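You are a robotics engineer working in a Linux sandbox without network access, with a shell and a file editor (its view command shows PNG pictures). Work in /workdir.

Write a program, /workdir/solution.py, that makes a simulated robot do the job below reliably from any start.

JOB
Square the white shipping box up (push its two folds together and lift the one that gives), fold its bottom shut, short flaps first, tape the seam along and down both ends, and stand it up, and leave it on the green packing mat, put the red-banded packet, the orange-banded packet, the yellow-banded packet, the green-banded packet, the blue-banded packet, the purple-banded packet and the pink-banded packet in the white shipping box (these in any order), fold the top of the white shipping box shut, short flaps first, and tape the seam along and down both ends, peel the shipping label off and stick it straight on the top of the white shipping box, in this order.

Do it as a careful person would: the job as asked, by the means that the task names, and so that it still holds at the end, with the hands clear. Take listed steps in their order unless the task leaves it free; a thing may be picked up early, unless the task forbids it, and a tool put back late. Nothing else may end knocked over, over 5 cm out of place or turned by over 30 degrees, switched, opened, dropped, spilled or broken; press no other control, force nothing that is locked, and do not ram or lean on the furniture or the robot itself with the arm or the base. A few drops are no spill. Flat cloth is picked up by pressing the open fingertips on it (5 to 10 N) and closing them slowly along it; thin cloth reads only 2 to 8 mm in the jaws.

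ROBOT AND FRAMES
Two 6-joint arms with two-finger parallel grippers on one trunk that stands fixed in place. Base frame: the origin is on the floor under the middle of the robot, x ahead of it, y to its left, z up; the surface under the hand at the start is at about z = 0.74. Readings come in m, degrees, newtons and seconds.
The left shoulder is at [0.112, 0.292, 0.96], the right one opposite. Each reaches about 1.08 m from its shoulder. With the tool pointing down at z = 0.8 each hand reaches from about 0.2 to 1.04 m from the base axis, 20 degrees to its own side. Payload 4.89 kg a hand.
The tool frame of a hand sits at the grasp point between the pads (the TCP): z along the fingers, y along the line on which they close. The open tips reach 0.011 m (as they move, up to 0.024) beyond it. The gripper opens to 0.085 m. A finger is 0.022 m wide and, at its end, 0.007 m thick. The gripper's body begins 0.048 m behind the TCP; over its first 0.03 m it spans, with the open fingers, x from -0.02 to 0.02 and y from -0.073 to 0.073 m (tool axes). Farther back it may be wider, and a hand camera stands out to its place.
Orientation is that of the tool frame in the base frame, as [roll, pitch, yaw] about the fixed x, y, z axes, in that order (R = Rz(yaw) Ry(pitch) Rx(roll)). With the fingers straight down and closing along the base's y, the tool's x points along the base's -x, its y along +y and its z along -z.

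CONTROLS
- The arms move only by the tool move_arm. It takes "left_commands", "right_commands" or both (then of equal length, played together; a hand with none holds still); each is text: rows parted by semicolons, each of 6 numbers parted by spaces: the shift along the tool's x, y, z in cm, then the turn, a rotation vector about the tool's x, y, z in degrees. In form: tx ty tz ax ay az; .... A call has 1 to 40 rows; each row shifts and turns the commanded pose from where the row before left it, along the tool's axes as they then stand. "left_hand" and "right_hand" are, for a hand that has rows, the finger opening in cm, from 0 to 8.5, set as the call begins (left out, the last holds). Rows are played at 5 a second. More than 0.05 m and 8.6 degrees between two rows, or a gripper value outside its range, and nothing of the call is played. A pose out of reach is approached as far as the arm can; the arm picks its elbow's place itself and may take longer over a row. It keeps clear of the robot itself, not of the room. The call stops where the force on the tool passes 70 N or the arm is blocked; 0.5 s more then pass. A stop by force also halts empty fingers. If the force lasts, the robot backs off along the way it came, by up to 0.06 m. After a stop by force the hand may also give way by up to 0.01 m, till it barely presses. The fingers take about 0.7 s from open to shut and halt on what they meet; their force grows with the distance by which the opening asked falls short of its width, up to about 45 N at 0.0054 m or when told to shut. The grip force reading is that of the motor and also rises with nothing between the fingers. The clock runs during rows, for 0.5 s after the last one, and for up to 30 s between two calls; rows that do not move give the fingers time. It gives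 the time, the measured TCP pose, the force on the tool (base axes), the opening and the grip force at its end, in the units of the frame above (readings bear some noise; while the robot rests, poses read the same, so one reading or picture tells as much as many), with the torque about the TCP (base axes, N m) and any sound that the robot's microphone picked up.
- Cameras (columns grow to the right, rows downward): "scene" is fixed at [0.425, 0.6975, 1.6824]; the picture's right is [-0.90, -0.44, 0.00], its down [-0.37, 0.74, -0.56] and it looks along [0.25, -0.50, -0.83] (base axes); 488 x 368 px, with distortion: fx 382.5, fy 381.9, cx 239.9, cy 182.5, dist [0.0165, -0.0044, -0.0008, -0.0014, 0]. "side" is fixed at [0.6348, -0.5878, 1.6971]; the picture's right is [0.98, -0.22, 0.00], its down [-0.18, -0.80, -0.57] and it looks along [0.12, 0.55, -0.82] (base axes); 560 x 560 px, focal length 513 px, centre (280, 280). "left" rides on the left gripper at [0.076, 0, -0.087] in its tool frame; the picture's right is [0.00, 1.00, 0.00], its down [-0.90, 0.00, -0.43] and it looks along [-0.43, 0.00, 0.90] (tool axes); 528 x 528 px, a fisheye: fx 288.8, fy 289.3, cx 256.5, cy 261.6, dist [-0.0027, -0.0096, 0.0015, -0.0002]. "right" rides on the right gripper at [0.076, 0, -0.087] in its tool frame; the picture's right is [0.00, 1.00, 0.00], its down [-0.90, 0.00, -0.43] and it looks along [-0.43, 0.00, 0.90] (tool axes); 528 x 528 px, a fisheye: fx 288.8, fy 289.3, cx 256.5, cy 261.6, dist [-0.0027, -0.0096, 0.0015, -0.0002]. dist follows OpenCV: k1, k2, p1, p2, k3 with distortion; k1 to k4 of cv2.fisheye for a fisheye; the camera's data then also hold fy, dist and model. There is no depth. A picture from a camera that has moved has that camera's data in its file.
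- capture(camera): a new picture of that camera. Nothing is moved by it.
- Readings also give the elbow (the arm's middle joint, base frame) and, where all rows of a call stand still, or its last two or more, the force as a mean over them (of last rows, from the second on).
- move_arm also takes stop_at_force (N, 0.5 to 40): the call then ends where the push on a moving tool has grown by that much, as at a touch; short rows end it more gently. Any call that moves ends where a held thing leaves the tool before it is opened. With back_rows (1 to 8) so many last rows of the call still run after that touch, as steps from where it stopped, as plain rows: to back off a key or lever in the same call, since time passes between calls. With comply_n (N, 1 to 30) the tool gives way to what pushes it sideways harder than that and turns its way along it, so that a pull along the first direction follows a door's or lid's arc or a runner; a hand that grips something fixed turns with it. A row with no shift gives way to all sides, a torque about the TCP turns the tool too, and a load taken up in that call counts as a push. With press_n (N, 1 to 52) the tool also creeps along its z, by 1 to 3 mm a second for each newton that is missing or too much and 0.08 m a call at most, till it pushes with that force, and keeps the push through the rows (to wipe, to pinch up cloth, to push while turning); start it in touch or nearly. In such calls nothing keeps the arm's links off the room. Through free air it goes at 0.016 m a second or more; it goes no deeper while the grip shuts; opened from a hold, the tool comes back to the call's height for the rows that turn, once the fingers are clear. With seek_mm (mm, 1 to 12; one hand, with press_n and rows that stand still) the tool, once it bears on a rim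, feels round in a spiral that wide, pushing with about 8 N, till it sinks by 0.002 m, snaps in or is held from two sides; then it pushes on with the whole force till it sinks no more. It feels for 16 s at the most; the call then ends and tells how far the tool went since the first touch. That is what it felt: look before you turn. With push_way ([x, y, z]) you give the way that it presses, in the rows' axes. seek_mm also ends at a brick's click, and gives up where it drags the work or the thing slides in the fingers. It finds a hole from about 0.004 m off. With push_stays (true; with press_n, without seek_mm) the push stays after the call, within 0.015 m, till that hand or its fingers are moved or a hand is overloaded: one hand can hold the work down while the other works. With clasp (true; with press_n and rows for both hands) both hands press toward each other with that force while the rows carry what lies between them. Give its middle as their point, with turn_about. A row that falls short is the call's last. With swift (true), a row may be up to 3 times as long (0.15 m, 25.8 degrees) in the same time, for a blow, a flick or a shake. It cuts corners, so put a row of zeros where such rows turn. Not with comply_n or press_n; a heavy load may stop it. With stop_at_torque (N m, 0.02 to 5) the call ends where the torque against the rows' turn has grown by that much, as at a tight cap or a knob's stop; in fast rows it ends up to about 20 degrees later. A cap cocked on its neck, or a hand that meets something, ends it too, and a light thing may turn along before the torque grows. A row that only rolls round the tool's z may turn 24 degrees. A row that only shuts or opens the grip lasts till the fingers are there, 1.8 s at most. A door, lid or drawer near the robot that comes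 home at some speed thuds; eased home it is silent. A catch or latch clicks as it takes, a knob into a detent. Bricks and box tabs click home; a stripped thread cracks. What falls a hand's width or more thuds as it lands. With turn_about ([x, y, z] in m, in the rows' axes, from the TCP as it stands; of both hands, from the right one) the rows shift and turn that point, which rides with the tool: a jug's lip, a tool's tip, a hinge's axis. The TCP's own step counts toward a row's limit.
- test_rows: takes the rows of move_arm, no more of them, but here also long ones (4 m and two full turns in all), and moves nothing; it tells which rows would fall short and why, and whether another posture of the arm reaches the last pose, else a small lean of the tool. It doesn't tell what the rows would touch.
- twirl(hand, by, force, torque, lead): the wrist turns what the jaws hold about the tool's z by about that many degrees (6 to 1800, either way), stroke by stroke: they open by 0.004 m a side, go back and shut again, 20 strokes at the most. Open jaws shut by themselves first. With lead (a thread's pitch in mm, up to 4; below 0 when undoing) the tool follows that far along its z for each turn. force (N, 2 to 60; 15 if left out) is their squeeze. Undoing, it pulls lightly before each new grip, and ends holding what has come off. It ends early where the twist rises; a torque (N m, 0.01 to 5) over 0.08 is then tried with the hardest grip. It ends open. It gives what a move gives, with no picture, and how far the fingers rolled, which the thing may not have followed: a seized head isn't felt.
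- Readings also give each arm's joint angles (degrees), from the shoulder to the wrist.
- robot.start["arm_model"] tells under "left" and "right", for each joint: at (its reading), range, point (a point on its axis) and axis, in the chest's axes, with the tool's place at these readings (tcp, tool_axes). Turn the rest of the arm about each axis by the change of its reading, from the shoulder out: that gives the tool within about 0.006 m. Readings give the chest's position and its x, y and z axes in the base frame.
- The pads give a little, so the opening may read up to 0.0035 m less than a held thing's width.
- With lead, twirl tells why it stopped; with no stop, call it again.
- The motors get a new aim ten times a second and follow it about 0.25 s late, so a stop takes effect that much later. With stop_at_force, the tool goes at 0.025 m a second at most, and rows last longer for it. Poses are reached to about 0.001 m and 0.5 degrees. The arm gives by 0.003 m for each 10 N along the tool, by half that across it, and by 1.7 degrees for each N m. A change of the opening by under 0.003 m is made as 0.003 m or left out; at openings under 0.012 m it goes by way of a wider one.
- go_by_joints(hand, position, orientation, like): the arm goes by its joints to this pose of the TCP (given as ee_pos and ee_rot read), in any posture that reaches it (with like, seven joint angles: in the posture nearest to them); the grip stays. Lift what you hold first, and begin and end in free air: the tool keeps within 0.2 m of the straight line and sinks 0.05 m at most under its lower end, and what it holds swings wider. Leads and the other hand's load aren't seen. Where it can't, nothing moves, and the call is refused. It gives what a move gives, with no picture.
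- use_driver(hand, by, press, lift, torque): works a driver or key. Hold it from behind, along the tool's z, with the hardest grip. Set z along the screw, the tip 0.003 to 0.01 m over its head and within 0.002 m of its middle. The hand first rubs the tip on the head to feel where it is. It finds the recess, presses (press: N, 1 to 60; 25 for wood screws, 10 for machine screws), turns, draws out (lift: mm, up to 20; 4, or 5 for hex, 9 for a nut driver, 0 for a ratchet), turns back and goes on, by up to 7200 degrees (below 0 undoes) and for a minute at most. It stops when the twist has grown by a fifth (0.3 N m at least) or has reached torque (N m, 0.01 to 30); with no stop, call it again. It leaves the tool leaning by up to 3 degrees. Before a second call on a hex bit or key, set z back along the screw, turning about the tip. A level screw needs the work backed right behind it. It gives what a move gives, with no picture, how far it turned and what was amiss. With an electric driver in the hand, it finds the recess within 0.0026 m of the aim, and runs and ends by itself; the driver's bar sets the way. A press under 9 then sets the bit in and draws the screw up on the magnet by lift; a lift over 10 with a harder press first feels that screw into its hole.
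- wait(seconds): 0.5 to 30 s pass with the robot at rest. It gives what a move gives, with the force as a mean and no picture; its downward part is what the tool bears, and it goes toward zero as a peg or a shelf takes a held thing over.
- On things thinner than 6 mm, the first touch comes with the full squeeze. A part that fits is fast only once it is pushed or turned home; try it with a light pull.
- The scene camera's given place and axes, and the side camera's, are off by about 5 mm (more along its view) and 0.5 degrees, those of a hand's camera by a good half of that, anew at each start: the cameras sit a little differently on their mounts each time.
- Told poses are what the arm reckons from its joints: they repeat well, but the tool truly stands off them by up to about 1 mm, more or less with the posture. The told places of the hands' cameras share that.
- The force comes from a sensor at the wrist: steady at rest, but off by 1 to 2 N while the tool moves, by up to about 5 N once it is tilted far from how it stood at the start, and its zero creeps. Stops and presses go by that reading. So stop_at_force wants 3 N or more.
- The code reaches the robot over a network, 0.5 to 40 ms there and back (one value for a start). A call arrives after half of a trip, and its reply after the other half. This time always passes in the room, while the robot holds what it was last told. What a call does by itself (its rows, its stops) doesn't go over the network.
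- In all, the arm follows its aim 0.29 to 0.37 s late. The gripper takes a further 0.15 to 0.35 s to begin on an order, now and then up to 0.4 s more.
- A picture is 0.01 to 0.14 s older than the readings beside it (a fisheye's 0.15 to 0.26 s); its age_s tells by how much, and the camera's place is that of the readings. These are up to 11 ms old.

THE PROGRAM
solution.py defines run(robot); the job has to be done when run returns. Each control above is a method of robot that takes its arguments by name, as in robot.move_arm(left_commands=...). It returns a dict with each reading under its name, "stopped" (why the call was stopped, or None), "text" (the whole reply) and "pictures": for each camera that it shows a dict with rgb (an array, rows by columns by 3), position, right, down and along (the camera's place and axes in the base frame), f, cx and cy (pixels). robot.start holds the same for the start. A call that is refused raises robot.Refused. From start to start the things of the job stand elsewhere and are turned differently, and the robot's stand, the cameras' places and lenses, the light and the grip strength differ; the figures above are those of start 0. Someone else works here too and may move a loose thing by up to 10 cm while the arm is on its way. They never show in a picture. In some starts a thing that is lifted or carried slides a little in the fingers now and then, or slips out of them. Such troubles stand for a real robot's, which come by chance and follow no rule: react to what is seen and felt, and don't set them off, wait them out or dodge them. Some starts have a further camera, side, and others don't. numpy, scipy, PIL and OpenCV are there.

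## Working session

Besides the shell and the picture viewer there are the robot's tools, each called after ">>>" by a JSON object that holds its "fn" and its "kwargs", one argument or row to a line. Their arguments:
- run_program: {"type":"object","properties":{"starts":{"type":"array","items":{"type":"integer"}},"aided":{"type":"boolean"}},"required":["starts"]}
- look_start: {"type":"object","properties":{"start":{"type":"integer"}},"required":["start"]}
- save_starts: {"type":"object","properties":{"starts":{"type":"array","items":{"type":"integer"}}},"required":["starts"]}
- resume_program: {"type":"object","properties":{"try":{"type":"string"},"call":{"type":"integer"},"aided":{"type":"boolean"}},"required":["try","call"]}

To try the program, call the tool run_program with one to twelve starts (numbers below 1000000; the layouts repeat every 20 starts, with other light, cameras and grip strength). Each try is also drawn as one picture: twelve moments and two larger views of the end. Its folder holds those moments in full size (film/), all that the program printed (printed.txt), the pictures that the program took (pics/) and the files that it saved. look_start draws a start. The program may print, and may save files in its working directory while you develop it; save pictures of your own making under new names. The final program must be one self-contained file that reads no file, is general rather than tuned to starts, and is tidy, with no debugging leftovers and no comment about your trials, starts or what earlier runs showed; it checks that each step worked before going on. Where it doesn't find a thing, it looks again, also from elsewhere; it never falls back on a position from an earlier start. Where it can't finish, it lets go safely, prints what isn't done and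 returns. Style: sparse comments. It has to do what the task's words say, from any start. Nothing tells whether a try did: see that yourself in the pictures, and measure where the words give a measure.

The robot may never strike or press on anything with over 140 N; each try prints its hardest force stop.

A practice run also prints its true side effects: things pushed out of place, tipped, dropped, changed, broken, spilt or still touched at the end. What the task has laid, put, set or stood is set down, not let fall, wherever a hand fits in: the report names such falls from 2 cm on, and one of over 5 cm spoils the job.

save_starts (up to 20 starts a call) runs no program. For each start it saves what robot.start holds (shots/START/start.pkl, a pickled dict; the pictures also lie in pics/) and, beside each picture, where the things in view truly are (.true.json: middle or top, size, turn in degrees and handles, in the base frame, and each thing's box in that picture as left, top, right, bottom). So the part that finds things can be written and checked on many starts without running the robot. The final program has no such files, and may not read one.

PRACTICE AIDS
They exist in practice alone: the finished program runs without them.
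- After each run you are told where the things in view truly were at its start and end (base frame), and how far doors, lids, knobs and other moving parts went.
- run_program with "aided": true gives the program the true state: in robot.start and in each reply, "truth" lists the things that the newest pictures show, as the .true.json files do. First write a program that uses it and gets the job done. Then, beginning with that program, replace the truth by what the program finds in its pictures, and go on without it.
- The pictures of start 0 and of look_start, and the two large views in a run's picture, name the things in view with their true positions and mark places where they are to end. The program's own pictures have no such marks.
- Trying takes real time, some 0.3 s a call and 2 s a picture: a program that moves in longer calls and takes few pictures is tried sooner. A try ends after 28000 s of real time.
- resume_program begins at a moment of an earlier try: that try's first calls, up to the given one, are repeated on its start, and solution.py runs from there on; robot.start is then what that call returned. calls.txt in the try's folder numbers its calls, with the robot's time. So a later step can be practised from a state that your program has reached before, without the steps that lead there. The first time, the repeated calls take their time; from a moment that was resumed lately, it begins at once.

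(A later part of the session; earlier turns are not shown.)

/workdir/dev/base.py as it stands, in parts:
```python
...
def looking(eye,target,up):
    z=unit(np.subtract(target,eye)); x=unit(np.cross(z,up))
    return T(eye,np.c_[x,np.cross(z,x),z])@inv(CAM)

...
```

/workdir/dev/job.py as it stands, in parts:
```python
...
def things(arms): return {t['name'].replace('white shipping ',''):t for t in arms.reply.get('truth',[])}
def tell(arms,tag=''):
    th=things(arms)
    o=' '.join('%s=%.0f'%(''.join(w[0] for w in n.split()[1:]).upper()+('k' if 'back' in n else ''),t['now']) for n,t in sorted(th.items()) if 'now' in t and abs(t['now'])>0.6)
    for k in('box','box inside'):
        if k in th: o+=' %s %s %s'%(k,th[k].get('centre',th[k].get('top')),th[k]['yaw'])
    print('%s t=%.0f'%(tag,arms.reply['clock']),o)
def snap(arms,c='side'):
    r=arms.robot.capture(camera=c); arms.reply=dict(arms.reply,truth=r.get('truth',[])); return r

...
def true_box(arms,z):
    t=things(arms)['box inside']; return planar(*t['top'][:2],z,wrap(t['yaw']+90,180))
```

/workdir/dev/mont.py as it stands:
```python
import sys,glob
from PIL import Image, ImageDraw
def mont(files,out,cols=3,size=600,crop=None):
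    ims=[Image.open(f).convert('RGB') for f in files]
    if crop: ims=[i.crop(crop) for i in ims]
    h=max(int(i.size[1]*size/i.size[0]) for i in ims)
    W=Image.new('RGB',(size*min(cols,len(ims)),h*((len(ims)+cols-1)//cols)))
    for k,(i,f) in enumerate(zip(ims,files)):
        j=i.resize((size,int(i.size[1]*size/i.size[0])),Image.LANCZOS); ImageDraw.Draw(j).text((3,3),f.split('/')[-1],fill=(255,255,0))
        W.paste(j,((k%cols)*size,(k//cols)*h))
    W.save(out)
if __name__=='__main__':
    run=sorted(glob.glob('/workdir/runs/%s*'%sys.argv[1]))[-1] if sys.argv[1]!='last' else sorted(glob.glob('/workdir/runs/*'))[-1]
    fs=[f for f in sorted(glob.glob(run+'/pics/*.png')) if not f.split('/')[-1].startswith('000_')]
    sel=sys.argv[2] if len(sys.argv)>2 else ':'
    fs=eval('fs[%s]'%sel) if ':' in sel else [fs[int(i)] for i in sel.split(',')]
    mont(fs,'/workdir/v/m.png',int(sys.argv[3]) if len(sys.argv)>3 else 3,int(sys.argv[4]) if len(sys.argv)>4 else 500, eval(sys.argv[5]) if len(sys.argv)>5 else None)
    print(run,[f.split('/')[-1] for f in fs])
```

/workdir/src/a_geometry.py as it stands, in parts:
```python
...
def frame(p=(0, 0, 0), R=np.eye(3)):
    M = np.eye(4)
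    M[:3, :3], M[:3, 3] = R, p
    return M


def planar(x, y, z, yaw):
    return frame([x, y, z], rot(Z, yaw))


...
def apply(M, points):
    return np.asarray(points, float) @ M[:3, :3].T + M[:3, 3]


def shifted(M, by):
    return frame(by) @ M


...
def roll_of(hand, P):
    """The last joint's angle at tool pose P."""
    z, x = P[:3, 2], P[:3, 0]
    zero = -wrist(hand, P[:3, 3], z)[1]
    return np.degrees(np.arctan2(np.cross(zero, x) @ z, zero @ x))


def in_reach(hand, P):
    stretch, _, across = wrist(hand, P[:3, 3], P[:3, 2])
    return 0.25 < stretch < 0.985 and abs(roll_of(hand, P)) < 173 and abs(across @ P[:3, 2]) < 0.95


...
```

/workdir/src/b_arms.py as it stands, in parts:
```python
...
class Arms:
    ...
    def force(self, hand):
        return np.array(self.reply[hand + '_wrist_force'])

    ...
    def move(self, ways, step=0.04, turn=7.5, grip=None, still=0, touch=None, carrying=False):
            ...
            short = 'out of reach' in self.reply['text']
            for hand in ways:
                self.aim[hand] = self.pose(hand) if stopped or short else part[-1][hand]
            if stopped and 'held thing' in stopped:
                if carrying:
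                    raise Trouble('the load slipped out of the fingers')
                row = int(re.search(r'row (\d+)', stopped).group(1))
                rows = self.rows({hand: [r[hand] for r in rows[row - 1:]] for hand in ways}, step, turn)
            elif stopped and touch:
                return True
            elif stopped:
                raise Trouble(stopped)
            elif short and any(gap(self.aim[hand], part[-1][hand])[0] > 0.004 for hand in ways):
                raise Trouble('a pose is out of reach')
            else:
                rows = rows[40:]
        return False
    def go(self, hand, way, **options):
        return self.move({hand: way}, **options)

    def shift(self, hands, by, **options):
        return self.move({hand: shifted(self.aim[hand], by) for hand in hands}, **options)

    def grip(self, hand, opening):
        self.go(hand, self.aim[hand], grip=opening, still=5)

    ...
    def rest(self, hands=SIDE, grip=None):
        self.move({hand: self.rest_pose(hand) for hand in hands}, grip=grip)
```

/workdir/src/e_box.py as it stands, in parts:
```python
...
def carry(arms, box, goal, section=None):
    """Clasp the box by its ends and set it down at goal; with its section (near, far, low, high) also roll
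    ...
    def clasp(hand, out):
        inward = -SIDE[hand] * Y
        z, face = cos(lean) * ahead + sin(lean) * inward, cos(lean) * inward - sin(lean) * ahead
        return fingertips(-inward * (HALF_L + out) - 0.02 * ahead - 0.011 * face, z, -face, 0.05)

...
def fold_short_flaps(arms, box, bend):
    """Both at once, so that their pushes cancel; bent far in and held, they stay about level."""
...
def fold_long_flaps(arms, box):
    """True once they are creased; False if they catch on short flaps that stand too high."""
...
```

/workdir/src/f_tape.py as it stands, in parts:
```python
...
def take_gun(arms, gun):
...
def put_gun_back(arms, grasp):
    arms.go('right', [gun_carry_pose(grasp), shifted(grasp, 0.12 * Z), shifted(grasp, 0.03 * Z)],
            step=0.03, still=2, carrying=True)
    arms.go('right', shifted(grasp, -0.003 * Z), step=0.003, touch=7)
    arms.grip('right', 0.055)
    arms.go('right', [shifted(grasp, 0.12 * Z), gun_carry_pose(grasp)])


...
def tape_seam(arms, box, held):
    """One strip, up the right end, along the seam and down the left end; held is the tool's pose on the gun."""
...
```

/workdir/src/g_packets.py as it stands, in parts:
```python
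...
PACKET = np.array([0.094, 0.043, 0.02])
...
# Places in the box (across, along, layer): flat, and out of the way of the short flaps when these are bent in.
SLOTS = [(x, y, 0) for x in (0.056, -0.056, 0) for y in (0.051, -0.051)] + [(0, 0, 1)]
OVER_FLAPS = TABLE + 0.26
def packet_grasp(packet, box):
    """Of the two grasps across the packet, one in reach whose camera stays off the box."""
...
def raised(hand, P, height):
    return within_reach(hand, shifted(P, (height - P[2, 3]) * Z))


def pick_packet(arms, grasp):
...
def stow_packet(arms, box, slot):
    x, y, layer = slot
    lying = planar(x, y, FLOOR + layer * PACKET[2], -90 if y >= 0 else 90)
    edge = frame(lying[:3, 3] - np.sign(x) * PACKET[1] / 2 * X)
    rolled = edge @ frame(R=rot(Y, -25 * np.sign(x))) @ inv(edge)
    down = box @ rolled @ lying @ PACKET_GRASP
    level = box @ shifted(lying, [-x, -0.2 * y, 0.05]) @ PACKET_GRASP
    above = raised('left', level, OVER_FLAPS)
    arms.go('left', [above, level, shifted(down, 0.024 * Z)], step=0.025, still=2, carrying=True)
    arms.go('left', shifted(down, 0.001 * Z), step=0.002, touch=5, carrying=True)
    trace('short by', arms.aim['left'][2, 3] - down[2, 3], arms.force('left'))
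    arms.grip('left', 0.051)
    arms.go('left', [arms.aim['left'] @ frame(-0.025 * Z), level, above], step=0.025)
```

View /workdir/v/m.png

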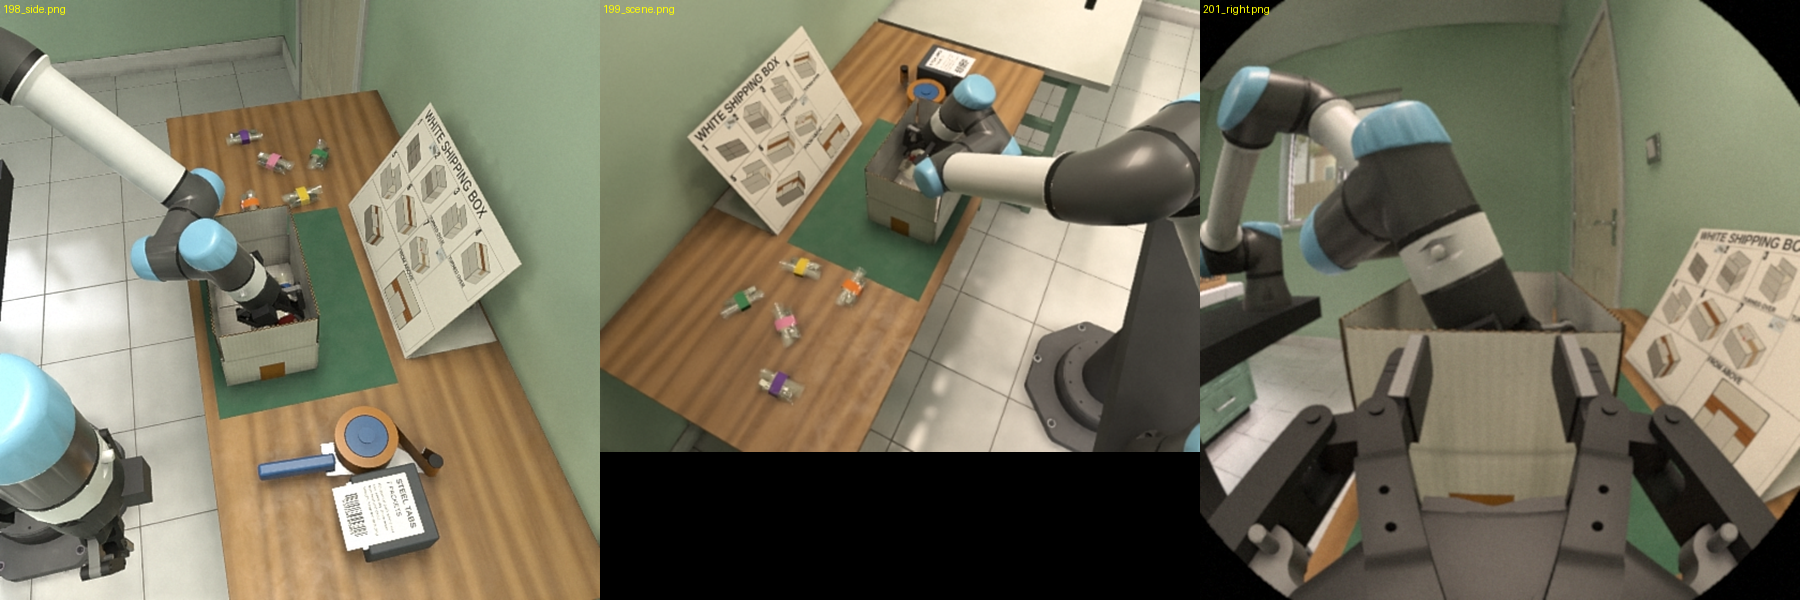

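```bash
cd /workdir && cat > solution.py <<'E'
import sys; sys.path.insert(0,'/workdir/dev')
from job import *
def run(robot):
    arms=Arms(robot)
    for i in range(7):
        arms.shift(['left'],-0.0035*Z,step=0.002,still=3); th=things(arms)
        print(arms.aim['left'][2,3].round(4),arms.force('left'),arms.reply['left_torque'],[(n[4:9],t['now']) for n,t in th.items() if 'top flap' in n],th['box inside']['top'])
    from base import looking
    arms.go('right',looking([0.60,-0.33,0.97],[0.62,0,0.93],Z)); snap(arms,'right')
E
```

```text
(no output)
```

>>> {"fn": "resume_program", "kwargs": {
  "try": "030_start0",
  "call": 156,
  "aided": true
}}

```text
start 0: the program crashed; ended at 437 s after 6 calls; force stops 0; side effects: parcel back top is still touched; pc packet0 is still touched; parcel is still touched; picture: runs/032_start0/film.png
truly, at the start (base frame, m): white shipping box middle [0.74, 0.135, 0.742], turned -90.0 degrees; green packing mat top [0.748, 0.05, 0.74], turned 90.0 degrees; red-banded packet middle [0.609, 0.363, 0.75], turned -157.0 degrees; white shipping box inside top [0.695, 0.135, 0.828], turned -90.0 degrees; orange-banded packet middle [0.72, 0.345, 0.75], turned -92.0 degrees; yellow-banded packet middle [0.846, 0.328, 0.75], turned 8.0 degrees; green-banded packet middle [0.919, 0.456, 0.75], turned 60.0 degrees; blue-banded packet middle [0.605, 0.477, 0.75], turned -121.0 degrees; purple-banded packet middle [0.745, 0.571, 0.75], turned -177.0 degrees; pink-banded packet middle [0.802, 0.459, 0.75], turned -40.0 degrees; shipping label middle [0.798, -0.415, 0.815], turned -90.0 degrees; white shipping box back bottom flap middle [0.646, -0.035, 0.752], turned to 0.0 degrees (shut 90.0, open 0.0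); white shipping box right bottom flap middle [0.65, -0.08, 0.745], turned to -0.0 degrees (shut 90.0, open 0.0); white shipping box front bottom flap middle [0.646, 0.135, 0.742], turned to 0.0 degrees (shut 90.0, open 0.0); white shipping box back wall middle [0.74, -0.035, 0.752], turned to 178.0 degrees (shut 90.0, open 0.0); white shipping box right wall middle [0.74, -0.08, 0.745], turned to 2.0 degrees (shut 90.0, open 0.0)
truly, at the end (base frame, m): white shipping box middle [0.776, 0.01, 0.792], turned -91.0 degrees; green packing mat top [0.748, 0.05, 0.74], turned 90.0 degrees; red-banded packet middle [0.746, -0.04, 0.794], turned 89.0 degrees; white shipping box inside top [0.689, 0.011, 0.748], turned -91.0 degrees; orange-banded packet middle [0.717, 0.325, 0.75], turned -93.0 degrees; yellow-banded packet middle [0.846, 0.328, 0.75], turned 8.0 degrees; green-banded packet middle [0.919, 0.456, 0.75], turned 60.0 degrees; blue-banded packet middle [0.741, 0.061, 0.758], turned -91.0 degrees; purple-banded packet middle [0.745, 0.571, 0.75], turned -177.0 degrees; pink-banded packet middle [0.802, 0.459, 0.75], turned -40.0 degrees; shipping label middle [0.798, -0.415, 0.815], turned -90.0 degrees; white shipping box front bottom flap middle [0.733, 0.01, 0.742], turned to 90.2 degrees (shut 90.0, open 0.0); white shipping box right bottom flap middle [0.687, -0.079, 0.746], turned to 89.9 degrees (shut 90.0, open 0.0); white shipping box right wall middle [0.687, -0.122, 0.792], turned to 89.1 degrees (shut 90.0, open 0.0); white shipping box front top flap middle [0.775, 0.01, 0.886], turned to 0.8 degrees (shut 90.0, open 0.0); white shipping box right top flap middle [0.687, -0.122, 0.882], turned to -0.0 degrees (shut 90.0, open 0.0)
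truly, parts that move: white shipping box back bottom flap turns from 90 (shut) to 0 (open) degrees: 0 at the start, 0 to 90.2 on the way, 90.2 at the end; white shipping box right bottom flap turns from 90 (shut) to 0 (open) degrees: -0 at the start, -0 to 90 on the way, 89.9 at the end; white shipping box front bottom flap turns from 90 (shut) to 0 (open) degrees: 0 at the start, 0 to 90.2 on the way, 90.2 at the end; white shipping box back wall turns from 90 (shut) to 0 (open) degrees: 178 at the start, 178 to 178 on the way, 178 at the end; white shipping box right wall turns from 90 (shut) to 0 (open) degrees: 2 at the start, 2 to 89.1 on the way, 89.1 at the end; white shipping box front top flap turns from 90 (shut) to 0 (open) degrees: 0.8 at the start, 0.8 to 0.8 on the way, 0.8 at the end; white shipping box right top flap turns from 90 (shut) to 0 (open) degrees: -0 at the start, -0 to -0 on the way, -0 at the end
0.8057 [ 0.5  0.4 -0.2] [-0.13, 0.07, 0.01] [('front', 0.8)] [0.689, 0.011, 0.748]
0.8022 [ 0.4 -0.1 -0.3] [-0.06, 0.06, 0.05] [('front', 0.8)] [0.689, 0.011, 0.748]
0.7987 [ 0.5  0.1 -0.3] [-0.08, 0.04, 0.04] [('front', 0.8)] [0.689, 0.011, 0.748]
0.7952 [ 0.5  0.  -0.2] [-0.06, 0.06, 0.04] [('front', 0.8)] [0.689, 0.011, 0.748]
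0.7917 [ 0.2  0.1 -0.4] [-0.09, 0.01, 0.03] [('front', 0.8)] [0.689, 0.011, 0.748]
Traceback (most recent call last):
  File "solution.py", line 6, in run
    arms.shift(['left'],-0.0035*Z,step=0.002,still=3); th=things(arms)
    ~~~~~~~~~~^^^^^^^^^^^^^^^^^^^^^^^^^^^^^^^^^^^^^^^
  File "/workdir/src/b_arms.py", line 86, in shift
    return self.move({hand: shifted(self.aim[hand], by) for hand in hands}, **options)
           ~~~~~~~~~^^^^^^^^^^^^^^^^^^^^^^^^^^^^^^^^^^^^^^^^^^^^^^^^^^^^^^^^^^^^^^^^^^
  File "/workdir/src/b_arms.py", line 75, in move
    raise Trouble(stopped)
job.Trouble: stopped in row 3 (left hand): the arm was blocked (forearm on something outside); the commanded pose is now the measured one
```

```bash
cd /workdir && python3 dev/mont.py last -1: 1 800 "(100,50,400,350)"
```

```text
Traceback (most recent call last):
  File "/workdir/dev/mont.py", line 17, in <module>
    mont(fs,'/workdir/v/m.png',int(sys.argv[3]) if len(sys.argv)>3 else 3,int(sys.argv[4]) if len(sys.argv)>4 else 500, eval(sys.argv[5]) if len(sys.argv)>5 else None)
    ~~~~^^^^^^^^^^^^^^^^^^^^^^^^^^^^^^^^^^^^^^^^^^^^^^^^^^^^^^^^^^^^^^^^^^^^^^^^^^^^^^^^^^^^^^^^^^^^^^^^^^^^^^^^^^^^^^^^^^^^^^^^^^^^^^^^^^^^^^^^^^^^^^^^^^^^^^^^^^^^^^^
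  File "/workdir/dev/mont.py", line 6, in mont
    h=max(int(i.size[1]*size/i.size[0]) for i in ims)
ValueError: max() iterable argument is empty
```

View /workdir/v/m.png

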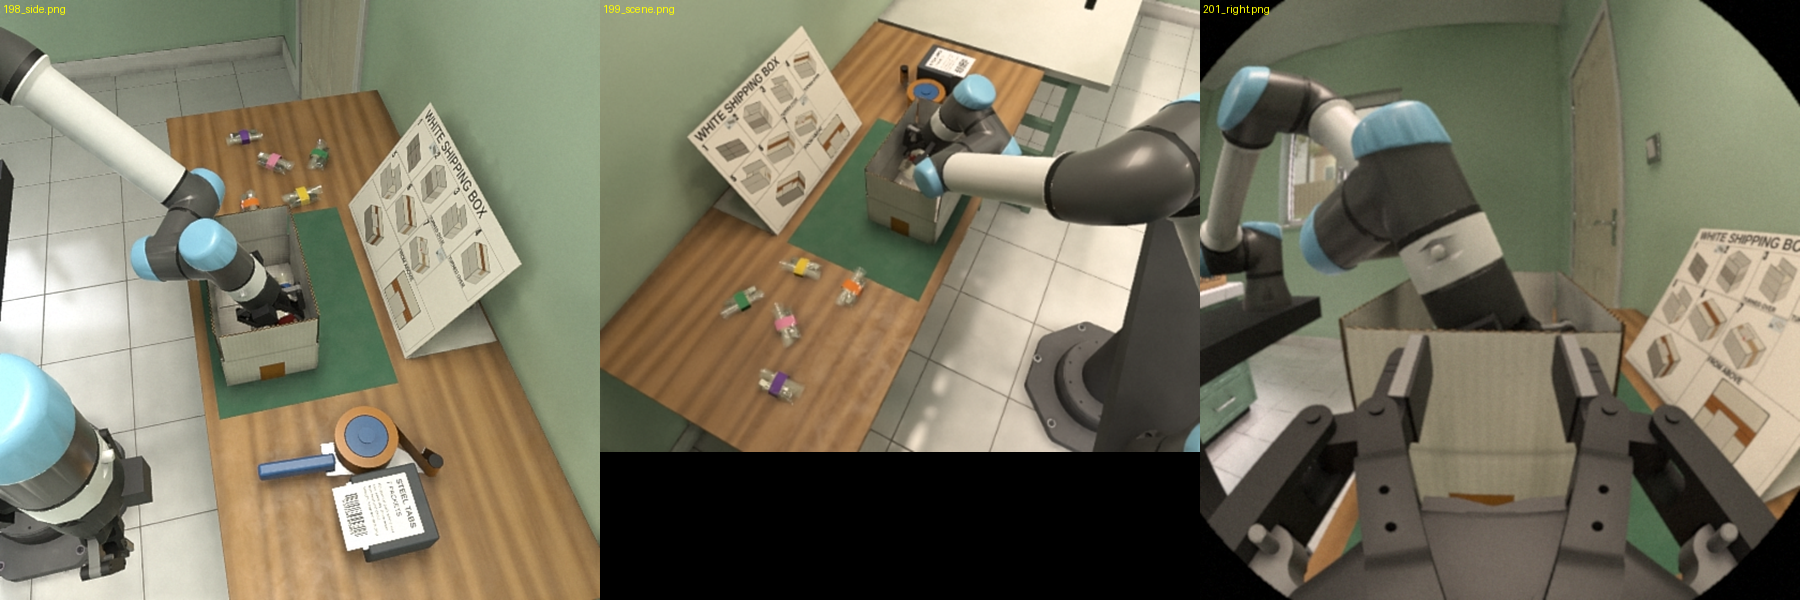

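```bash
cd /workdir && python3 - <<'E'
p='/workdir/src/g_packets.py'
s=open(p).read()
s=s.replace("""SLOTS = [(x, y, 0) for x in (0.056, -0.056, 0) for y in (0.051, -0.051)] + [(0, 0, 1)]""",
"""SLOTS = [(x, y, 0) for x in (0.053, -0.056, -0.002) for y in (0.051, -0.051)] + [(0, 0, 1)]""")
s=s.replace("""    edge = frame(lying[:3, 3] - np.sign(x) * PACKET[1] / 2 * X)
    rolled = edge @ frame(R=rot(Y, -25 * np.sign(x))) @ inv(edge)
""","""    lean = 18 if x > 0.02 else -25 if x < -0.02 else 0
    edge = frame(lying[:3, 3] - np.sign(lean) * PACKET[1] / 2 * X)
    rolled = edge @ frame(R=rot(Y, -lean)) @ inv(edge)
""").replace("arms.grip('left', 0.051)","arms.grip('left', 0.05)")
open(p,'w').write(s)
p='/workdir/src/b_arms.py'
s=open(p).read()
s=s.replace("elif stopped and touch:","elif stopped and touch and 'blocked' not in stopped:")
open(p,'w').write(s)
E
cat > solution.py <<'E'
import sys; sys.path.insert(0,'/workdir/dev')
from job import *
def run(robot):
    arms=Arms(robot); arms.rest(); snap(arms); mx,my=0.748,0.05; yc=0.01
    box=true_box(arms,TABLE+LID)
    P={n:planar(*t['centre'][:2],TABLE,t['yaw']) for n,t in things(arms).items() if 'packet' in n}
    for (n,p),slot in zip(sorted(P.items(),key=lambda e:e[1][0,3]),SLOTS):
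        g=packet_grasp(p,box)
        arms.go('left',raised('left',g,OVER_FLAPS),grip=0.061)
        pick_packet(arms,g); stow_packet(arms,box,slot)
    snap(arms,'left'); tell(arms); box=true_box(arms,TABLE+LID)
    for n,t in things(arms).items():
        if 'packet' in n: print(n,apply(inv(box),t['centre']).round(3),t['yaw'],t['tilt'])
    arms.rest(); snap(arms)
    print(fold_short_flaps(arms,box,144)); tell(arms,'short')
    up=true_box(arms,TABLE+LID); box=planar(mx-0.06,yc,TABLE+LID,45)
    carry(arms,up,box); tell(arms,'swing')
    box=true_box(arms,TABLE+LID)
    print(fold_long_flaps(arms,box)); tell(arms,'long')
    arms.rest(); snap(arms); box=true_box(arms,TABLE+LID)
    grasp=take_gun(arms,planar(0.67,-0.277,TABLE+GUN_HEIGHT,0))
    tape_seam(arms,box,GUN_GRASP); tell(arms,'taped'); print(set(arms.sounds))
    put_gun_back(arms,grasp)
    arms.rest(); snap(arms); snap(arms,'scene')
E
```

```text
(no output)
```

>>> {"fn": "resume_program", "kwargs": {
  "try": "027_start0",
  "call": 138,
  "aided": true
}}

```text
start 0: the program crashed; ended at 659 s after 91 calls; force stops 0; side effects: none; picture: runs/033_start0/film.png
truly, at the start (base frame, m): white shipping box middle [0.74, 0.135, 0.742], turned -90.0 degrees; green packing mat top [0.748, 0.05, 0.74], turned 90.0 degrees; red-banded packet middle [0.609, 0.363, 0.75], turned -157.0 degrees; white shipping box inside top [0.695, 0.135, 0.828], turned -90.0 degrees; orange-banded packet middle [0.72, 0.345, 0.75], turned -92.0 degrees; yellow-banded packet middle [0.846, 0.328, 0.75], turned 8.0 degrees; green-banded packet middle [0.919, 0.456, 0.75], turned 60.0 degrees; blue-banded packet middle [0.605, 0.477, 0.75], turned -121.0 degrees; purple-banded packet middle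 [0.745, 0.571, 0.75], turned -177.0 degrees; pink-banded packet middle [0.802, 0.459, 0.75], turned -40.0 degrees; shipping label middle [0.798, -0.415, 0.815], turned -90.0 degrees; white shipping box back bottom flap middle [0.646, -0.035, 0.752], turned to 0.0 degrees (shut 90.0, open 0.0); white shipping box right bottom flap middle [0.65, -0.08, 0.745], turned to -0.0 degrees (shut 90.0, open 0.0); white shipping box front bottom flap middle [0.646, 0.135, 0.742], turned to 0.0 degrees (shut 90.0, open 0.0); white shipping box back wall middle [0.74, -0.035, 0.752], turned to 178.0 degrees (shut 90.0, open 0.0); white shipping box right wall middle [0.74, -0.08, 0.745], turned to 2.0 degrees (shut 90.0, open 0.0)
truly, at the end (base frame, m): white shipping box middle [0.749, 0.068, 0.792], turned -46.0 degrees; green packing mat top [0.748, 0.05, 0.74], turned 90.0 degrees; red-banded packet middle [0.761, 0.01, 0.757], turned 135.0 degrees; white shipping box inside top [0.687, 0.008, 0.748], turned -46.0 degrees; orange-banded packet middle [0.608, -0.001, 0.757], turned -46.0 degrees; yellow-banded packet middle [0.719, -0.032, 0.757], turned -46.0 degrees; green-banded packet middle [0.688, 0.005, 0.778], turned 134.0 degrees; blue-banded packet middle [0.686, 0.077, 0.757], turned -45.0 degrees; purple-banded packet middle [0.682, -0.067, 0.757], turned 135.0 degrees; pink-banded packet middle [0.65, 0.041, 0.757], turned 134.0 degrees; shipping label middle [0.798, -0.415, 0.815], turned -90.0 degrees; blue tape gun middle [0.787, -0.297, 0.769], turned -3.0 degrees; label feeder middle [0.821, -0.415, 0.777], turned -90.0 degrees; white shipping box right wall middle [0.78, -0.088, 0.792], turned to 89.1 degrees (shut 90.0, open 0.0); white shipping box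 right top flap middle [0.749, -0.057, 0.841], turned to 88.0 degrees (shut 90.0, open 0.0); white shipping box back top flap middle [0.65, -0.032, 0.871], turned to 49.5 degrees (shut 90.0, open 0.0)
truly, parts that move: white shipping box back bottom flap turns from 90 (shut) to 0 (open) degrees: 0 at the start, 0 to 90.2 on the way, 90.2 at the end; white shipping box right bottom flap turns from 90 (shut) to 0 (open) degrees: -0 at the start, -0 to 90 on the way, 89.7 at the end; white shipping box front bottom flap turns from 90 (shut) to 0 (open) degrees: 0 at the start, 0 to 90.2 on the way, 90.2 at the end; white shipping box back wall turns from 90 (shut) to 0 (open) degrees: 178 at the start, 90.9 to 178 on the way, 90.9 at the end; white shipping box right wall turns from 90 (shut) to 0 (open) degrees: 2 at the start, 2 to 89.1 on the way, 89.1 at the end; white shipping box left top flap turns from 90 (shut) to 0 (open) degrees: 0 at the start, 0 to 142.6 on the way, 88 at the end; white shipping box left wall turns from 90 (shut) to 0 (open) degrees: 89.1 at the start, 89.1 to 89.1 on the way, 89.1 at the end; white shipping box left bottom flap turns from 90 (shut) to 0 (open) degrees: 90 at the start, 89.9 to 90 on the way, 89.9 at the end
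short by 0.001 [0.7 0.4 0.1]
short by 0.001 [0.4 0.1 0. ]
short by 0.001 [ 0.  -0.3 -1.1]
short by 0.001 [ 0.1 -0.7 -1. ]
short by 0.001 [ 0.4 -0.5  1.3]
short by 0.001 [-0.1 -0.3  0.6]
short by 0.001 [0.4 0.4 1.6]
 t=573 BTFk=-1 BWk=91 box [0.779, 0.011, 0.792] -91.0 box inside [0.692, 0.012, 0.748] -91.0
red-banded packet [ 0.054 -0.05  -0.034] 89.0 0
orange-banded packet [-0.063  0.05  -0.034] -91.0 0
yellow-banded packet [-0.005 -0.05  -0.034] -91.0 0
green-banded packet [-0.001 -0.002 -0.014] 89.0 0
blue-banded packet [ 0.048  0.051 -0.034] -90.0 0
purple-banded packet [-0.056 -0.049 -0.034] 89.0 0
pink-banded packet [-0.003  0.05  -0.034] 89.0 0
True
short t=606 LTF=87 LW=89 RTF=88 RW=89 box [0.779, 0.011, 0.792] -91.0 box inside [0.692, 0.012, 0.748] -91.0
swing t=620 BTFk=-1 LTF=86 LW=89 RTF=88 RW=89 box [0.749, 0.068, 0.792] -46.0 box inside [0.687, 0.008, 0.748] -46.0
True
long t=643 BTFk=50 BWk=91 FTF=50 LTF=88 RTF=88 box [0.749, 0.068, 0.792] -46.0 box inside [0.687, 0.008, 0.748] -46.0
Traceback (most recent call last):
  File "solution.py", line 21, in run
    grasp=take_gun(arms,planar(0.67,-0.277,TABLE+GUN_HEIGHT,0))
  File "/workdir/src/f_tape.py", line 28, in take_gun
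    raise Trouble('the fingers landed on the tape gun')
job.Trouble: the fingers landed on the tape gun
```

```bash
cd /workdir && grep -n -i "gun" runs/026_start0/printed.txt | cut -c1-400; tail -12 runs/026_start0/calls.txt; ls runs/026_start0/pics runs/026_start0/film runs/033_start0/pics| head -60; python3 - <<'E'
from PIL import Image
import glob
fs=['shots/0/pics/000_side.png']+sorted(glob.glob('runs/026_start0/pics/*side.png'))[-2:]+sorted(glob.glob('runs/033_start0/pics/*side.png'))[-1:]
print(fs)
W=Image.new('RGB',(400*len(fs),400))
for i,f in enumerate(fs): W.paste(Image.open(f).crop((210,330,430,550)).resize((400,400)),(400*i,0))
W.save('v/m.png')
E
```

```text
9:[1.0, 4.6, 0.0, 113.2, 162.6, 90.4, -155.6] {'name': 'blue tape gun', 'centre': [0.733, -0.282, 1.128], 'size': [0.307, 0.125, 0.058], 'yaw': -25.0, 'tilt': 29, 'foot_top_z': [1.024, 1.232], 'handles': [[0.65, -0.263, 1.086]]}
95 258.4 s move_arm
96 259.9 s move_arm
97 263.2 s move_arm
98 268.2 s move_arm
99 270.7 s move_arm
100 278.0 s move_arm
101 280.9 s move_arm
102 283.4 s move_arm
103 286.1 s move_arm
104 291.5 s move_arm
105 291.5 s capture
106 291.5 s capture
runs/026_start0/film:
00_0s.png
01_19s.png
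02_46s.png
03_64s.png
04_92s.png
05_115s.png
06_130s.png
07_155s.png
08_185s.png
09_218s.png
10_260s.png
11_292s.png

runs/026_start0/pics:
000_left.json
000_left.png
000_right.json
000_right.png
000_scene.json
000_scene.png
000_side.json
000_side.png
061_side.json
061_side.png
135_side.json
135_side.png
136_scene.json
136_scene.png

runs/033_start0/pics:
178_side.json
178_side.png
249_left.json
249_left.png
251_side.json
251_side.png
272_side.json
272_side.png
['shots/0/pics/000_side.png', 'runs/026_start0/pics/061_side.png', 'runs/026_start0/pics/135_side.png', 'runs/033_start0/pics/272_side.png']
```

View /workdir/v/m.png

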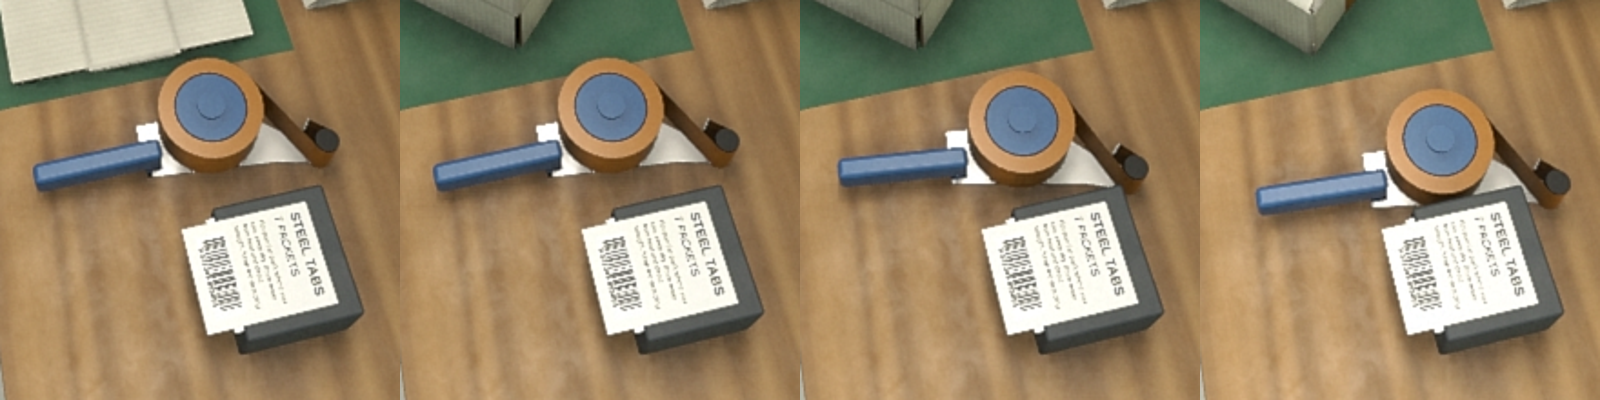

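```bash
cd /workdir
cat >> dev/job.py <<'E'
def true_gun(t): return planar(*t['centre'][:2],TABLE+GUN_HEIGHT,t['yaw'])@frame([-0.091,-0.0185,0])
E
tail -8 runs/033_start0/calls.txt
cat > solution.py <<'E'
import sys; sys.path.insert(0,'/workdir/dev')
from job import *
from base import looking
def run(robot):
    arms=Arms(robot); mx,my=0.748,0.05
    box=planar(0.687,0.008,TABLE+LID,44)
    grasp=take_gun(arms,true_gun(dict(centre=[0.787,-0.297],yaw=-3)))
    tape_seam(arms,box,GUN_GRASP); tell(arms,'taped'); print(set(arms.sounds))
    put_gun_back(arms,shifted(grasp,[-0.025,0.03,0]))
    arms.rest(); snap(arms); snap(arms,'scene')
    box=true_box(arms,TABLE+LID)
    carry(arms,box,planar(mx-0.04,my,TABLE+LID,0)); arms.rest(grip=0.085); tell(arms,'final')
    L=np.array([0.77,-0.415,0.815])
    for eye,up in (([0.70,-0.415,1.0],X),([0.60,-0.415,0.88],Z),([0.72,-0.58,0.87],Z)):
        P=looking(eye,L,up); print(in_reach('right',P))
        arms.go('right',[shifted(P,0.08*Z),P],still=2); snap(arms,'right'); arms.shift(['right'],0.08*Z)
    arms.rest()
E
```

```text
222 641.8 s move_arm
223 643.1 s move_arm
224 648.0 s move_arm
225 648.0 s capture
226 654.6 s move_arm
227 655.7 s move_arm
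228 657.7 s move_arm
229 659.0 s move_arm
```

```bash
cd /workdir && sed -i 's/(\[0.72,-0.58,0.87\],Z))/([0.70,-0.58,0.86],-Z))/' solution.py
```

```text
(no output)
```

>>> {"fn": "resume_program", "kwargs": {
  "try": "033_start0",
  "call": 225,
  "aided": true
}}

```text
start 0: the program crashed; ended at 669 s after 8 calls; force stops 1, the hardest at 80 N; side effects: pc gun is still touched; parcel back top is still touched; pc packet6 was dropped, not set down; pink-banded packet was let fall 22 cm into its place; picture: runs/034_start0/film.png
truly, at the start (base frame, m): white shipping box middle [0.74, 0.135, 0.742], turned -90.0 degrees; green packing mat top [0.748, 0.05, 0.74], turned 90.0 degrees; red-banded packet middle [0.609, 0.363, 0.75], turned -157.0 degrees; white shipping box inside top [0.695, 0.135, 0.828], turned -90.0 degrees; orange-banded packet middle [0.72, 0.345, 0.75], turned -92.0 degrees; yellow-banded packet middle [0.846, 0.328, 0.75], turned 8.0 degrees; green-banded packet middle [0.919, 0.456, 0.75], turned 60.0 degrees; blue-banded packet middle [0.605, 0.477, 0.75], turned -121.0 degrees; purple-banded packet middle [0.745, 0.571, 0.75], turned -177.0 degrees; pink-banded packet middle [0.802, 0.459, 0.75], turned -40.0 degrees; shipping label middle [0.798, -0.415, 0.815], turned -90.0 degrees; white shipping box back bottom flap middle [0.646, -0.035, 0.752], turned to 0.0 degrees (shut 90.0, open 0.0); white shipping box right bottom flap middle [0.65, -0.08, 0.745], turned to -0.0 degrees (shut 90.0, open 0.0); white shipping box front bottom flap middle [0.646, 0.135, 0.742], turned to 0.0 degrees (shut 90.0, open 0.0); white shipping box back wall middle [0.74, -0.035, 0.752], turned to 178.0 degrees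 (shut 90.0, open 0.0); white shipping box right wall middle [0.74, -0.08, 0.745], turned to 2.0 degrees (shut 90.0, open 0.0)
truly, at the end (base frame, m): white shipping box middle [0.794, 0.136, 0.792], turned -92.0 degrees; green packing mat top [0.748, 0.05, 0.74], turned 90.0 degrees; red-banded packet middle [0.756, 0.087, 0.757], turned 88.0 degrees; white shipping box inside top [0.707, 0.139, 0.748], turned -92.0 degrees; orange-banded packet middle [0.648, 0.191, 0.757], turned -91.0 degrees; yellow-banded packet middle [0.846, 0.328, 0.75], turned 8.0 degrees; green-banded packet middle [0.919, 0.456, 0.75], turned 60.0 degrees; blue-banded packet middle [0.757, 0.188, 0.757], turned -93.0 degrees; purple-banded packet middle [0.65, 0.091, 0.757], turned 88.0 degrees; pink-banded packet middle [0.822, 0.257, 0.762], turned -50.0 degrees; shipping label middle [0.789, -0.426, 0.815], turned -91.0 degrees; white shipping box back top flap middle [0.618, 0.14, 0.886], turned to -3.1 degrees (shut 90.0, open 0.0); blue tape gun middle [0.913, -0.189, 0.869], turned 97.0 degrees; white shipping box back wall middle [0.62, 0.14, 0.792], turned to 90.9 degrees (shut 90.0, open 0.0); white shipping box right top flap middle [0.702, 0.007, 0.882], turned to 1.5 degrees (shut 90.0, open 0.0); white shipping box right wall middle [0.702, 0.006, 0.792], turned to 89.1 degrees (shut 90.0, open 0.0)
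truly, parts that move: white shipping box back bottom flap turns from 90 (shut) to 0 (open) degrees: 0 at the start, 0 to 90.2 on the way, 90.1 at the end; white shipping box right bottom flap turns from 90 (shut) to 0 (open) degrees: -0 at the start, -0 to 90 on the way, 89.9 at the end; white shipping box front bottom flap turns from 90 (shut) to 0 (open) degrees: 0 at the start, 0 to 90.2 on the way, 90.1 at the end; white shipping box back wall turns from 90 (shut) to 0 (open) degrees: 178 at the start, 90.9 to 178 on the way, 90.9 at the end; white shipping box right wall turns from 90 (shut) to 0 (open) degrees: 2 at the start, 2 to 89.1 on the way, 89.1 at the end; white shipping box left top flap turns from 90 (shut) to 0 (open) degrees: 0 at the start, 0 to 0 on the way, -0 at the end; white shipping box left wall turns from 90 (shut) to 0 (open) degrees: 89.1 at the start, 89.1 to 89.1 on the way, 89.1 at the end; white shipping box left bottom flap turns from 90 (shut) to 0 (open) degrees: 90 at the start, 89.9 to 90 on the way, 89.9 at the end
Traceback (most recent call last):
  File "solution.py", line 8, in run
    tape_seam(arms,box,GUN_GRASP); tell(arms,'taped'); print(set(arms.sounds))
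    ~~~~~~~~~^^^^^^^^^^^^^^^^^^^^
  File "/workdir/src/f_tape.py", line 83, in tape_seam
    hold_down(arms, [across(0.1, 0.19), across(0.1, 0.12)], across(0.1, LID - 0.006), 0.085, 26)
    ~~~~~~~~~^^^^^^^^^^^^^^^^^^^^^^^^^^^^^^^^^^^^^^^^^^^^^^^^^^^^^^^^^^^^^^^^^^^^^^^^^^^^^^^^^^^
  File "/workdir/src/f_tape.py", line 49, in hold_down
    arms.go('left', onto, step=0.008, still=3)
    ~~~~~~~^^^^^^^^^^^^^^^^^^^^^^^^^^^^^^^^^^^
  File "/workdir/src/b_arms.py", line 83, in go
    return self.move({hand: way}, **options)
           ~~~~~~~~~^^^^^^^^^^^^^^^^^^^^^^^^
  File "/workdir/src/b_arms.py", line 75, in move
    raise Trouble(stopped)
job.Trouble: stopped in row 11 (left hand): the force on the tool passed its limit at 80 N (the readings are from after the stop); the commanded pose is now the measured one
```

View /workdir/runs/034_start0/film.png

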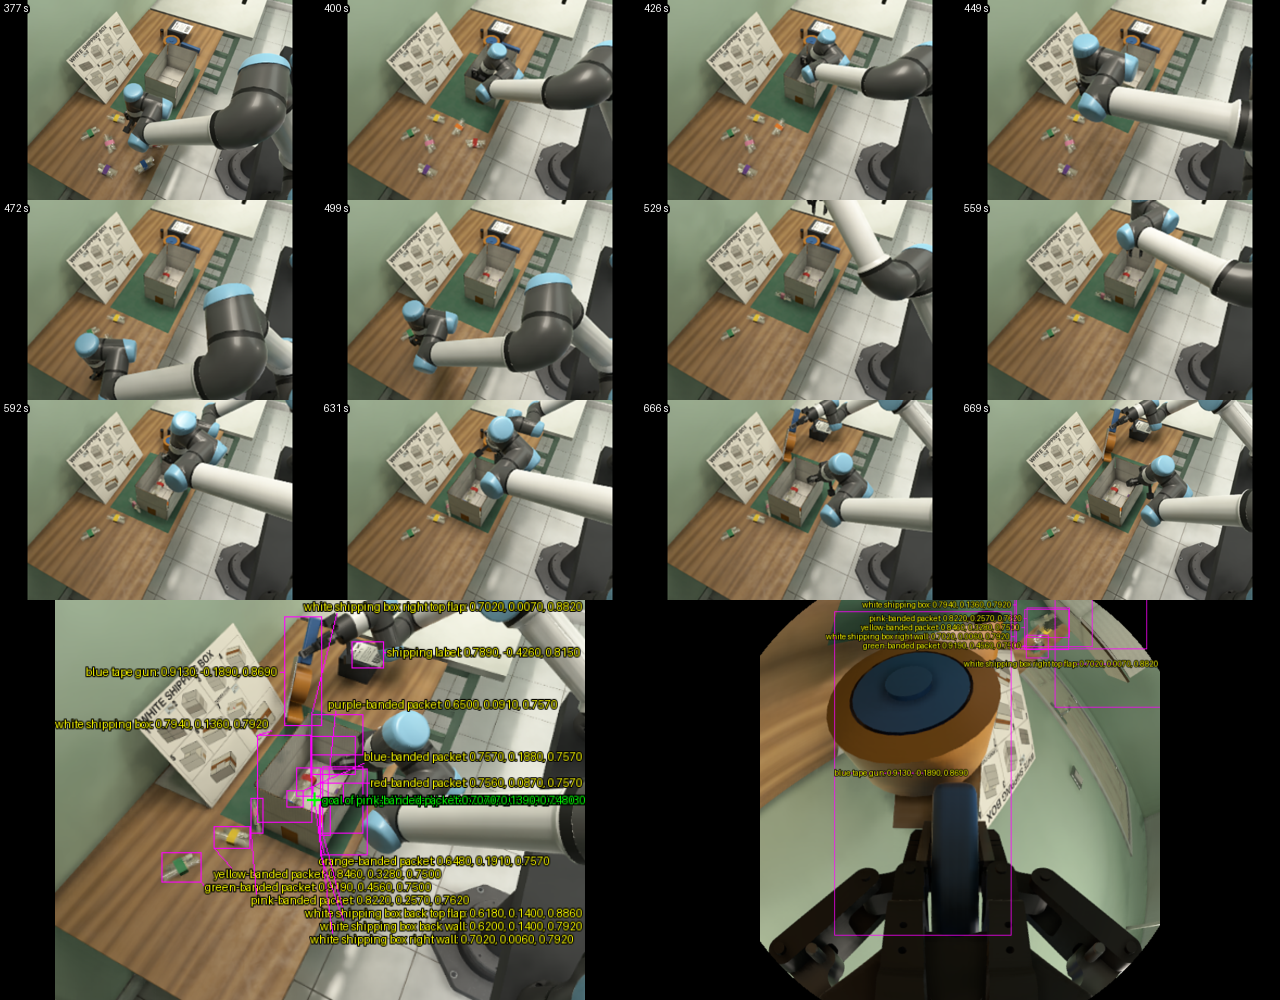

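```bash
cd /workdir && diff <(cut -d' ' -f1,2,4 runs/033_start0/calls.txt) <(cut -d' ' -f1,2,4 runs/034_start0/calls.txt) | head -20; ls runs/034_start0 runs/034_start0/film
```

```text
147,156c147,156
< 147 402.7 move_arm
< 148 405.0 move_arm
< 149 407.9 move_arm
< 150 410.6 move_arm
< 151 412.3 move_arm
< 152 414.4 move_arm
< 153 416.9 move_arm
< 154 419.4 move_arm
< 155 426.0 move_arm
< 156 429.1 move_arm
---
> 147 402.9 move_arm
> 148 405.2 move_arm
> 149 408.1 move_arm
> 150 410.8 move_arm
> 151 412.5 move_arm
> 152 414.6 move_arm
> 153 417.1 move_arm
> 154 419.6 move_arm
runs/034_start0:
calls.txt
film
film.png
pics
printed.txt
solution.py

runs/034_start0/film:
00_377s.png
01_400s.png
02_426s.png
03_449s.png
04_472s.png
05_499s.png
06_529s.png
07_559s.png
08_592s.png
09_631s.png
10_666s.png
11_669s.png
```

```bash
cd /workdir; cat > solution.py <<'E'
import sys; sys.path.insert(0,'/workdir/dev')
from job import *
from base import looking
def run(robot):
    arms=Arms(robot); arms.rest(grip=0.085)
    L=np.array([0.77,-0.415,0.815])
    for eye,up in (([0.72,-0.415,0.98],X),([0.62,-0.415,0.86],-Z),([0.70,-0.56,0.85],-Z),([0.64,-0.50,0.80],-Z)):
        P=looking(eye,L,up); print(in_reach('right',P),roll_of('right',P),P[:3,3],P[:3,2])
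        if not in_reach('right',P): 
            P=looking(np.array(eye)+[0,-0.06,0],L,up); print(in_reach('right',P),roll_of('right',P))
        try:
            arms.go('right',[shifted(P,0.1*Z),P],still=2); snap(arms,'right'); arms.shift(['right'],0.1*Z)
        except Trouble as e: print(e)
    arms.rest()
E
```

```text
(no output)
```

>>> {"fn": "run_program", "kwargs": {
  "starts": [0],
  "aided": true
}}

```text
start 0: the program ran to its end; ended at 32 s after 14 calls; force stops 0; side effects: none; picture: runs/035_start0/film.png
truly, at the start (base frame, m): white shipping box middle [0.74, 0.135, 0.742], turned -90.0 degrees; green packing mat top [0.748, 0.05, 0.74], turned 90.0 degrees; red-banded packet middle [0.609, 0.363, 0.75], turned -157.0 degrees; white shipping box inside top [0.695, 0.135, 0.828], turned -90.0 degrees; orange-banded packet middle [0.72, 0.345, 0.75], turned -92.0 degrees; yellow-banded packet middle [0.846, 0.328, 0.75], turned 8.0 degrees; green-banded packet middle [0.919, 0.456, 0.75], turned 60.0 degrees; blue-banded packet middle [0.605, 0.477, 0.75], turned -121.0 degrees; purple-banded packet middle [0.745, 0.571, 0.75], turned -177.0 degrees; pink-banded packet middle [0.802, 0.459, 0.75], turned -40.0 degrees; shipping label middle [0.798, -0.415, 0.815], turned -90.0 degrees; white shipping box back bottom flap middle [0.646, -0.035, 0.752], turned to 0.0 degrees (shut 90.0, open 0.0); white shipping box right bottom flap middle [0.65, -0.08, 0.745], turned to -0.0 degrees (shut 90.0, open 0.0); white shipping box front bottom flap middle [0.646, 0.135, 0.742], turned to 0.0 degrees (shut 90.0, open 0.0); white shipping box back wall middle [0.74, -0.035, 0.752], turned to 178.0 degrees (shut 90.0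, open 0.0); white shipping box right wall middle [0.74, -0.08, 0.745], turned to 2.0 degrees (shut 90.0, open 0.0)
truly, at the end (base frame, m): white shipping box middle [0.74, 0.135, 0.742], turned -90.0 degrees; green packing mat top [0.748, 0.05, 0.74], turned 90.0 degrees; red-banded packet middle [0.609, 0.363, 0.75], turned -157.0 degrees; white shipping box inside top [0.695, 0.135, 0.828], turned -90.0 degrees; orange-banded packet middle [0.72, 0.345, 0.75], turned -92.0 degrees; yellow-banded packet middle [0.846, 0.328, 0.75], turned 8.0 degrees; green-banded packet middle [0.919, 0.456, 0.75], turned 60.0 degrees; blue-banded packet middle [0.605, 0.477, 0.75], turned -121.0 degrees; purple-banded packet middle [0.745, 0.571, 0.75], turned -177.0 degrees; pink-banded packet middle [0.802, 0.459, 0.75], turned -40.0 degrees; shipping label middle [0.798, -0.415, 0.815], turned -90.0 degrees
truly, parts that move: white shipping box back bottom flap turns from 90 (shut) to 0 (open) degrees: 0 at the start, 0 to 0 on the way, 0 at the end; white shipping box right bottom flap turns from 90 (shut) to 0 (open) degrees: -0 at the start, -0 to -0 on the way, -0 at the end; white shipping box front bottom flap turns from 90 (shut) to 0 (open) degrees: 0 at the start, 0 to 0 on the way, 0 at the end; white shipping box back wall turns from 90 (shut) to 0 (open) degrees: 178 at the start, 178 to 178 on the way, 178 at the end; white shipping box right wall turns from 90 (shut) to 0 (open) degrees: 2 at the start, 2 to 2 on the way, 2 at the end; white shipping box right top flap turns from 90 (shut) to 0 (open) degrees: -0 at the start, -0 to -0 on the way, -0 at the end
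True 169.5320391089489 [ 0.7225 -0.415   0.8645] [ 0.6739 -0.     -0.7389]
True -9.59950480018032 [ 0.7355 -0.415   0.8578] [ 0.7407  0.     -0.6718]
True -97.32929525623926 [ 0.7501 -0.4561  0.8568] [ 0.3437  0.7119 -0.6125]
True -35.75374837252671 [ 0.7302 -0.441   0.8417] [ 0.7865  0.5143 -0.3419]
```

```bash
cd /workdir && python3 dev/mont.py last -4: 2 750 "(64,40,464,440)"
```

```text
/workdir/runs/035_start0 ['004_right.png', '008_right.png', '012_right.png', '015_right.png']
```

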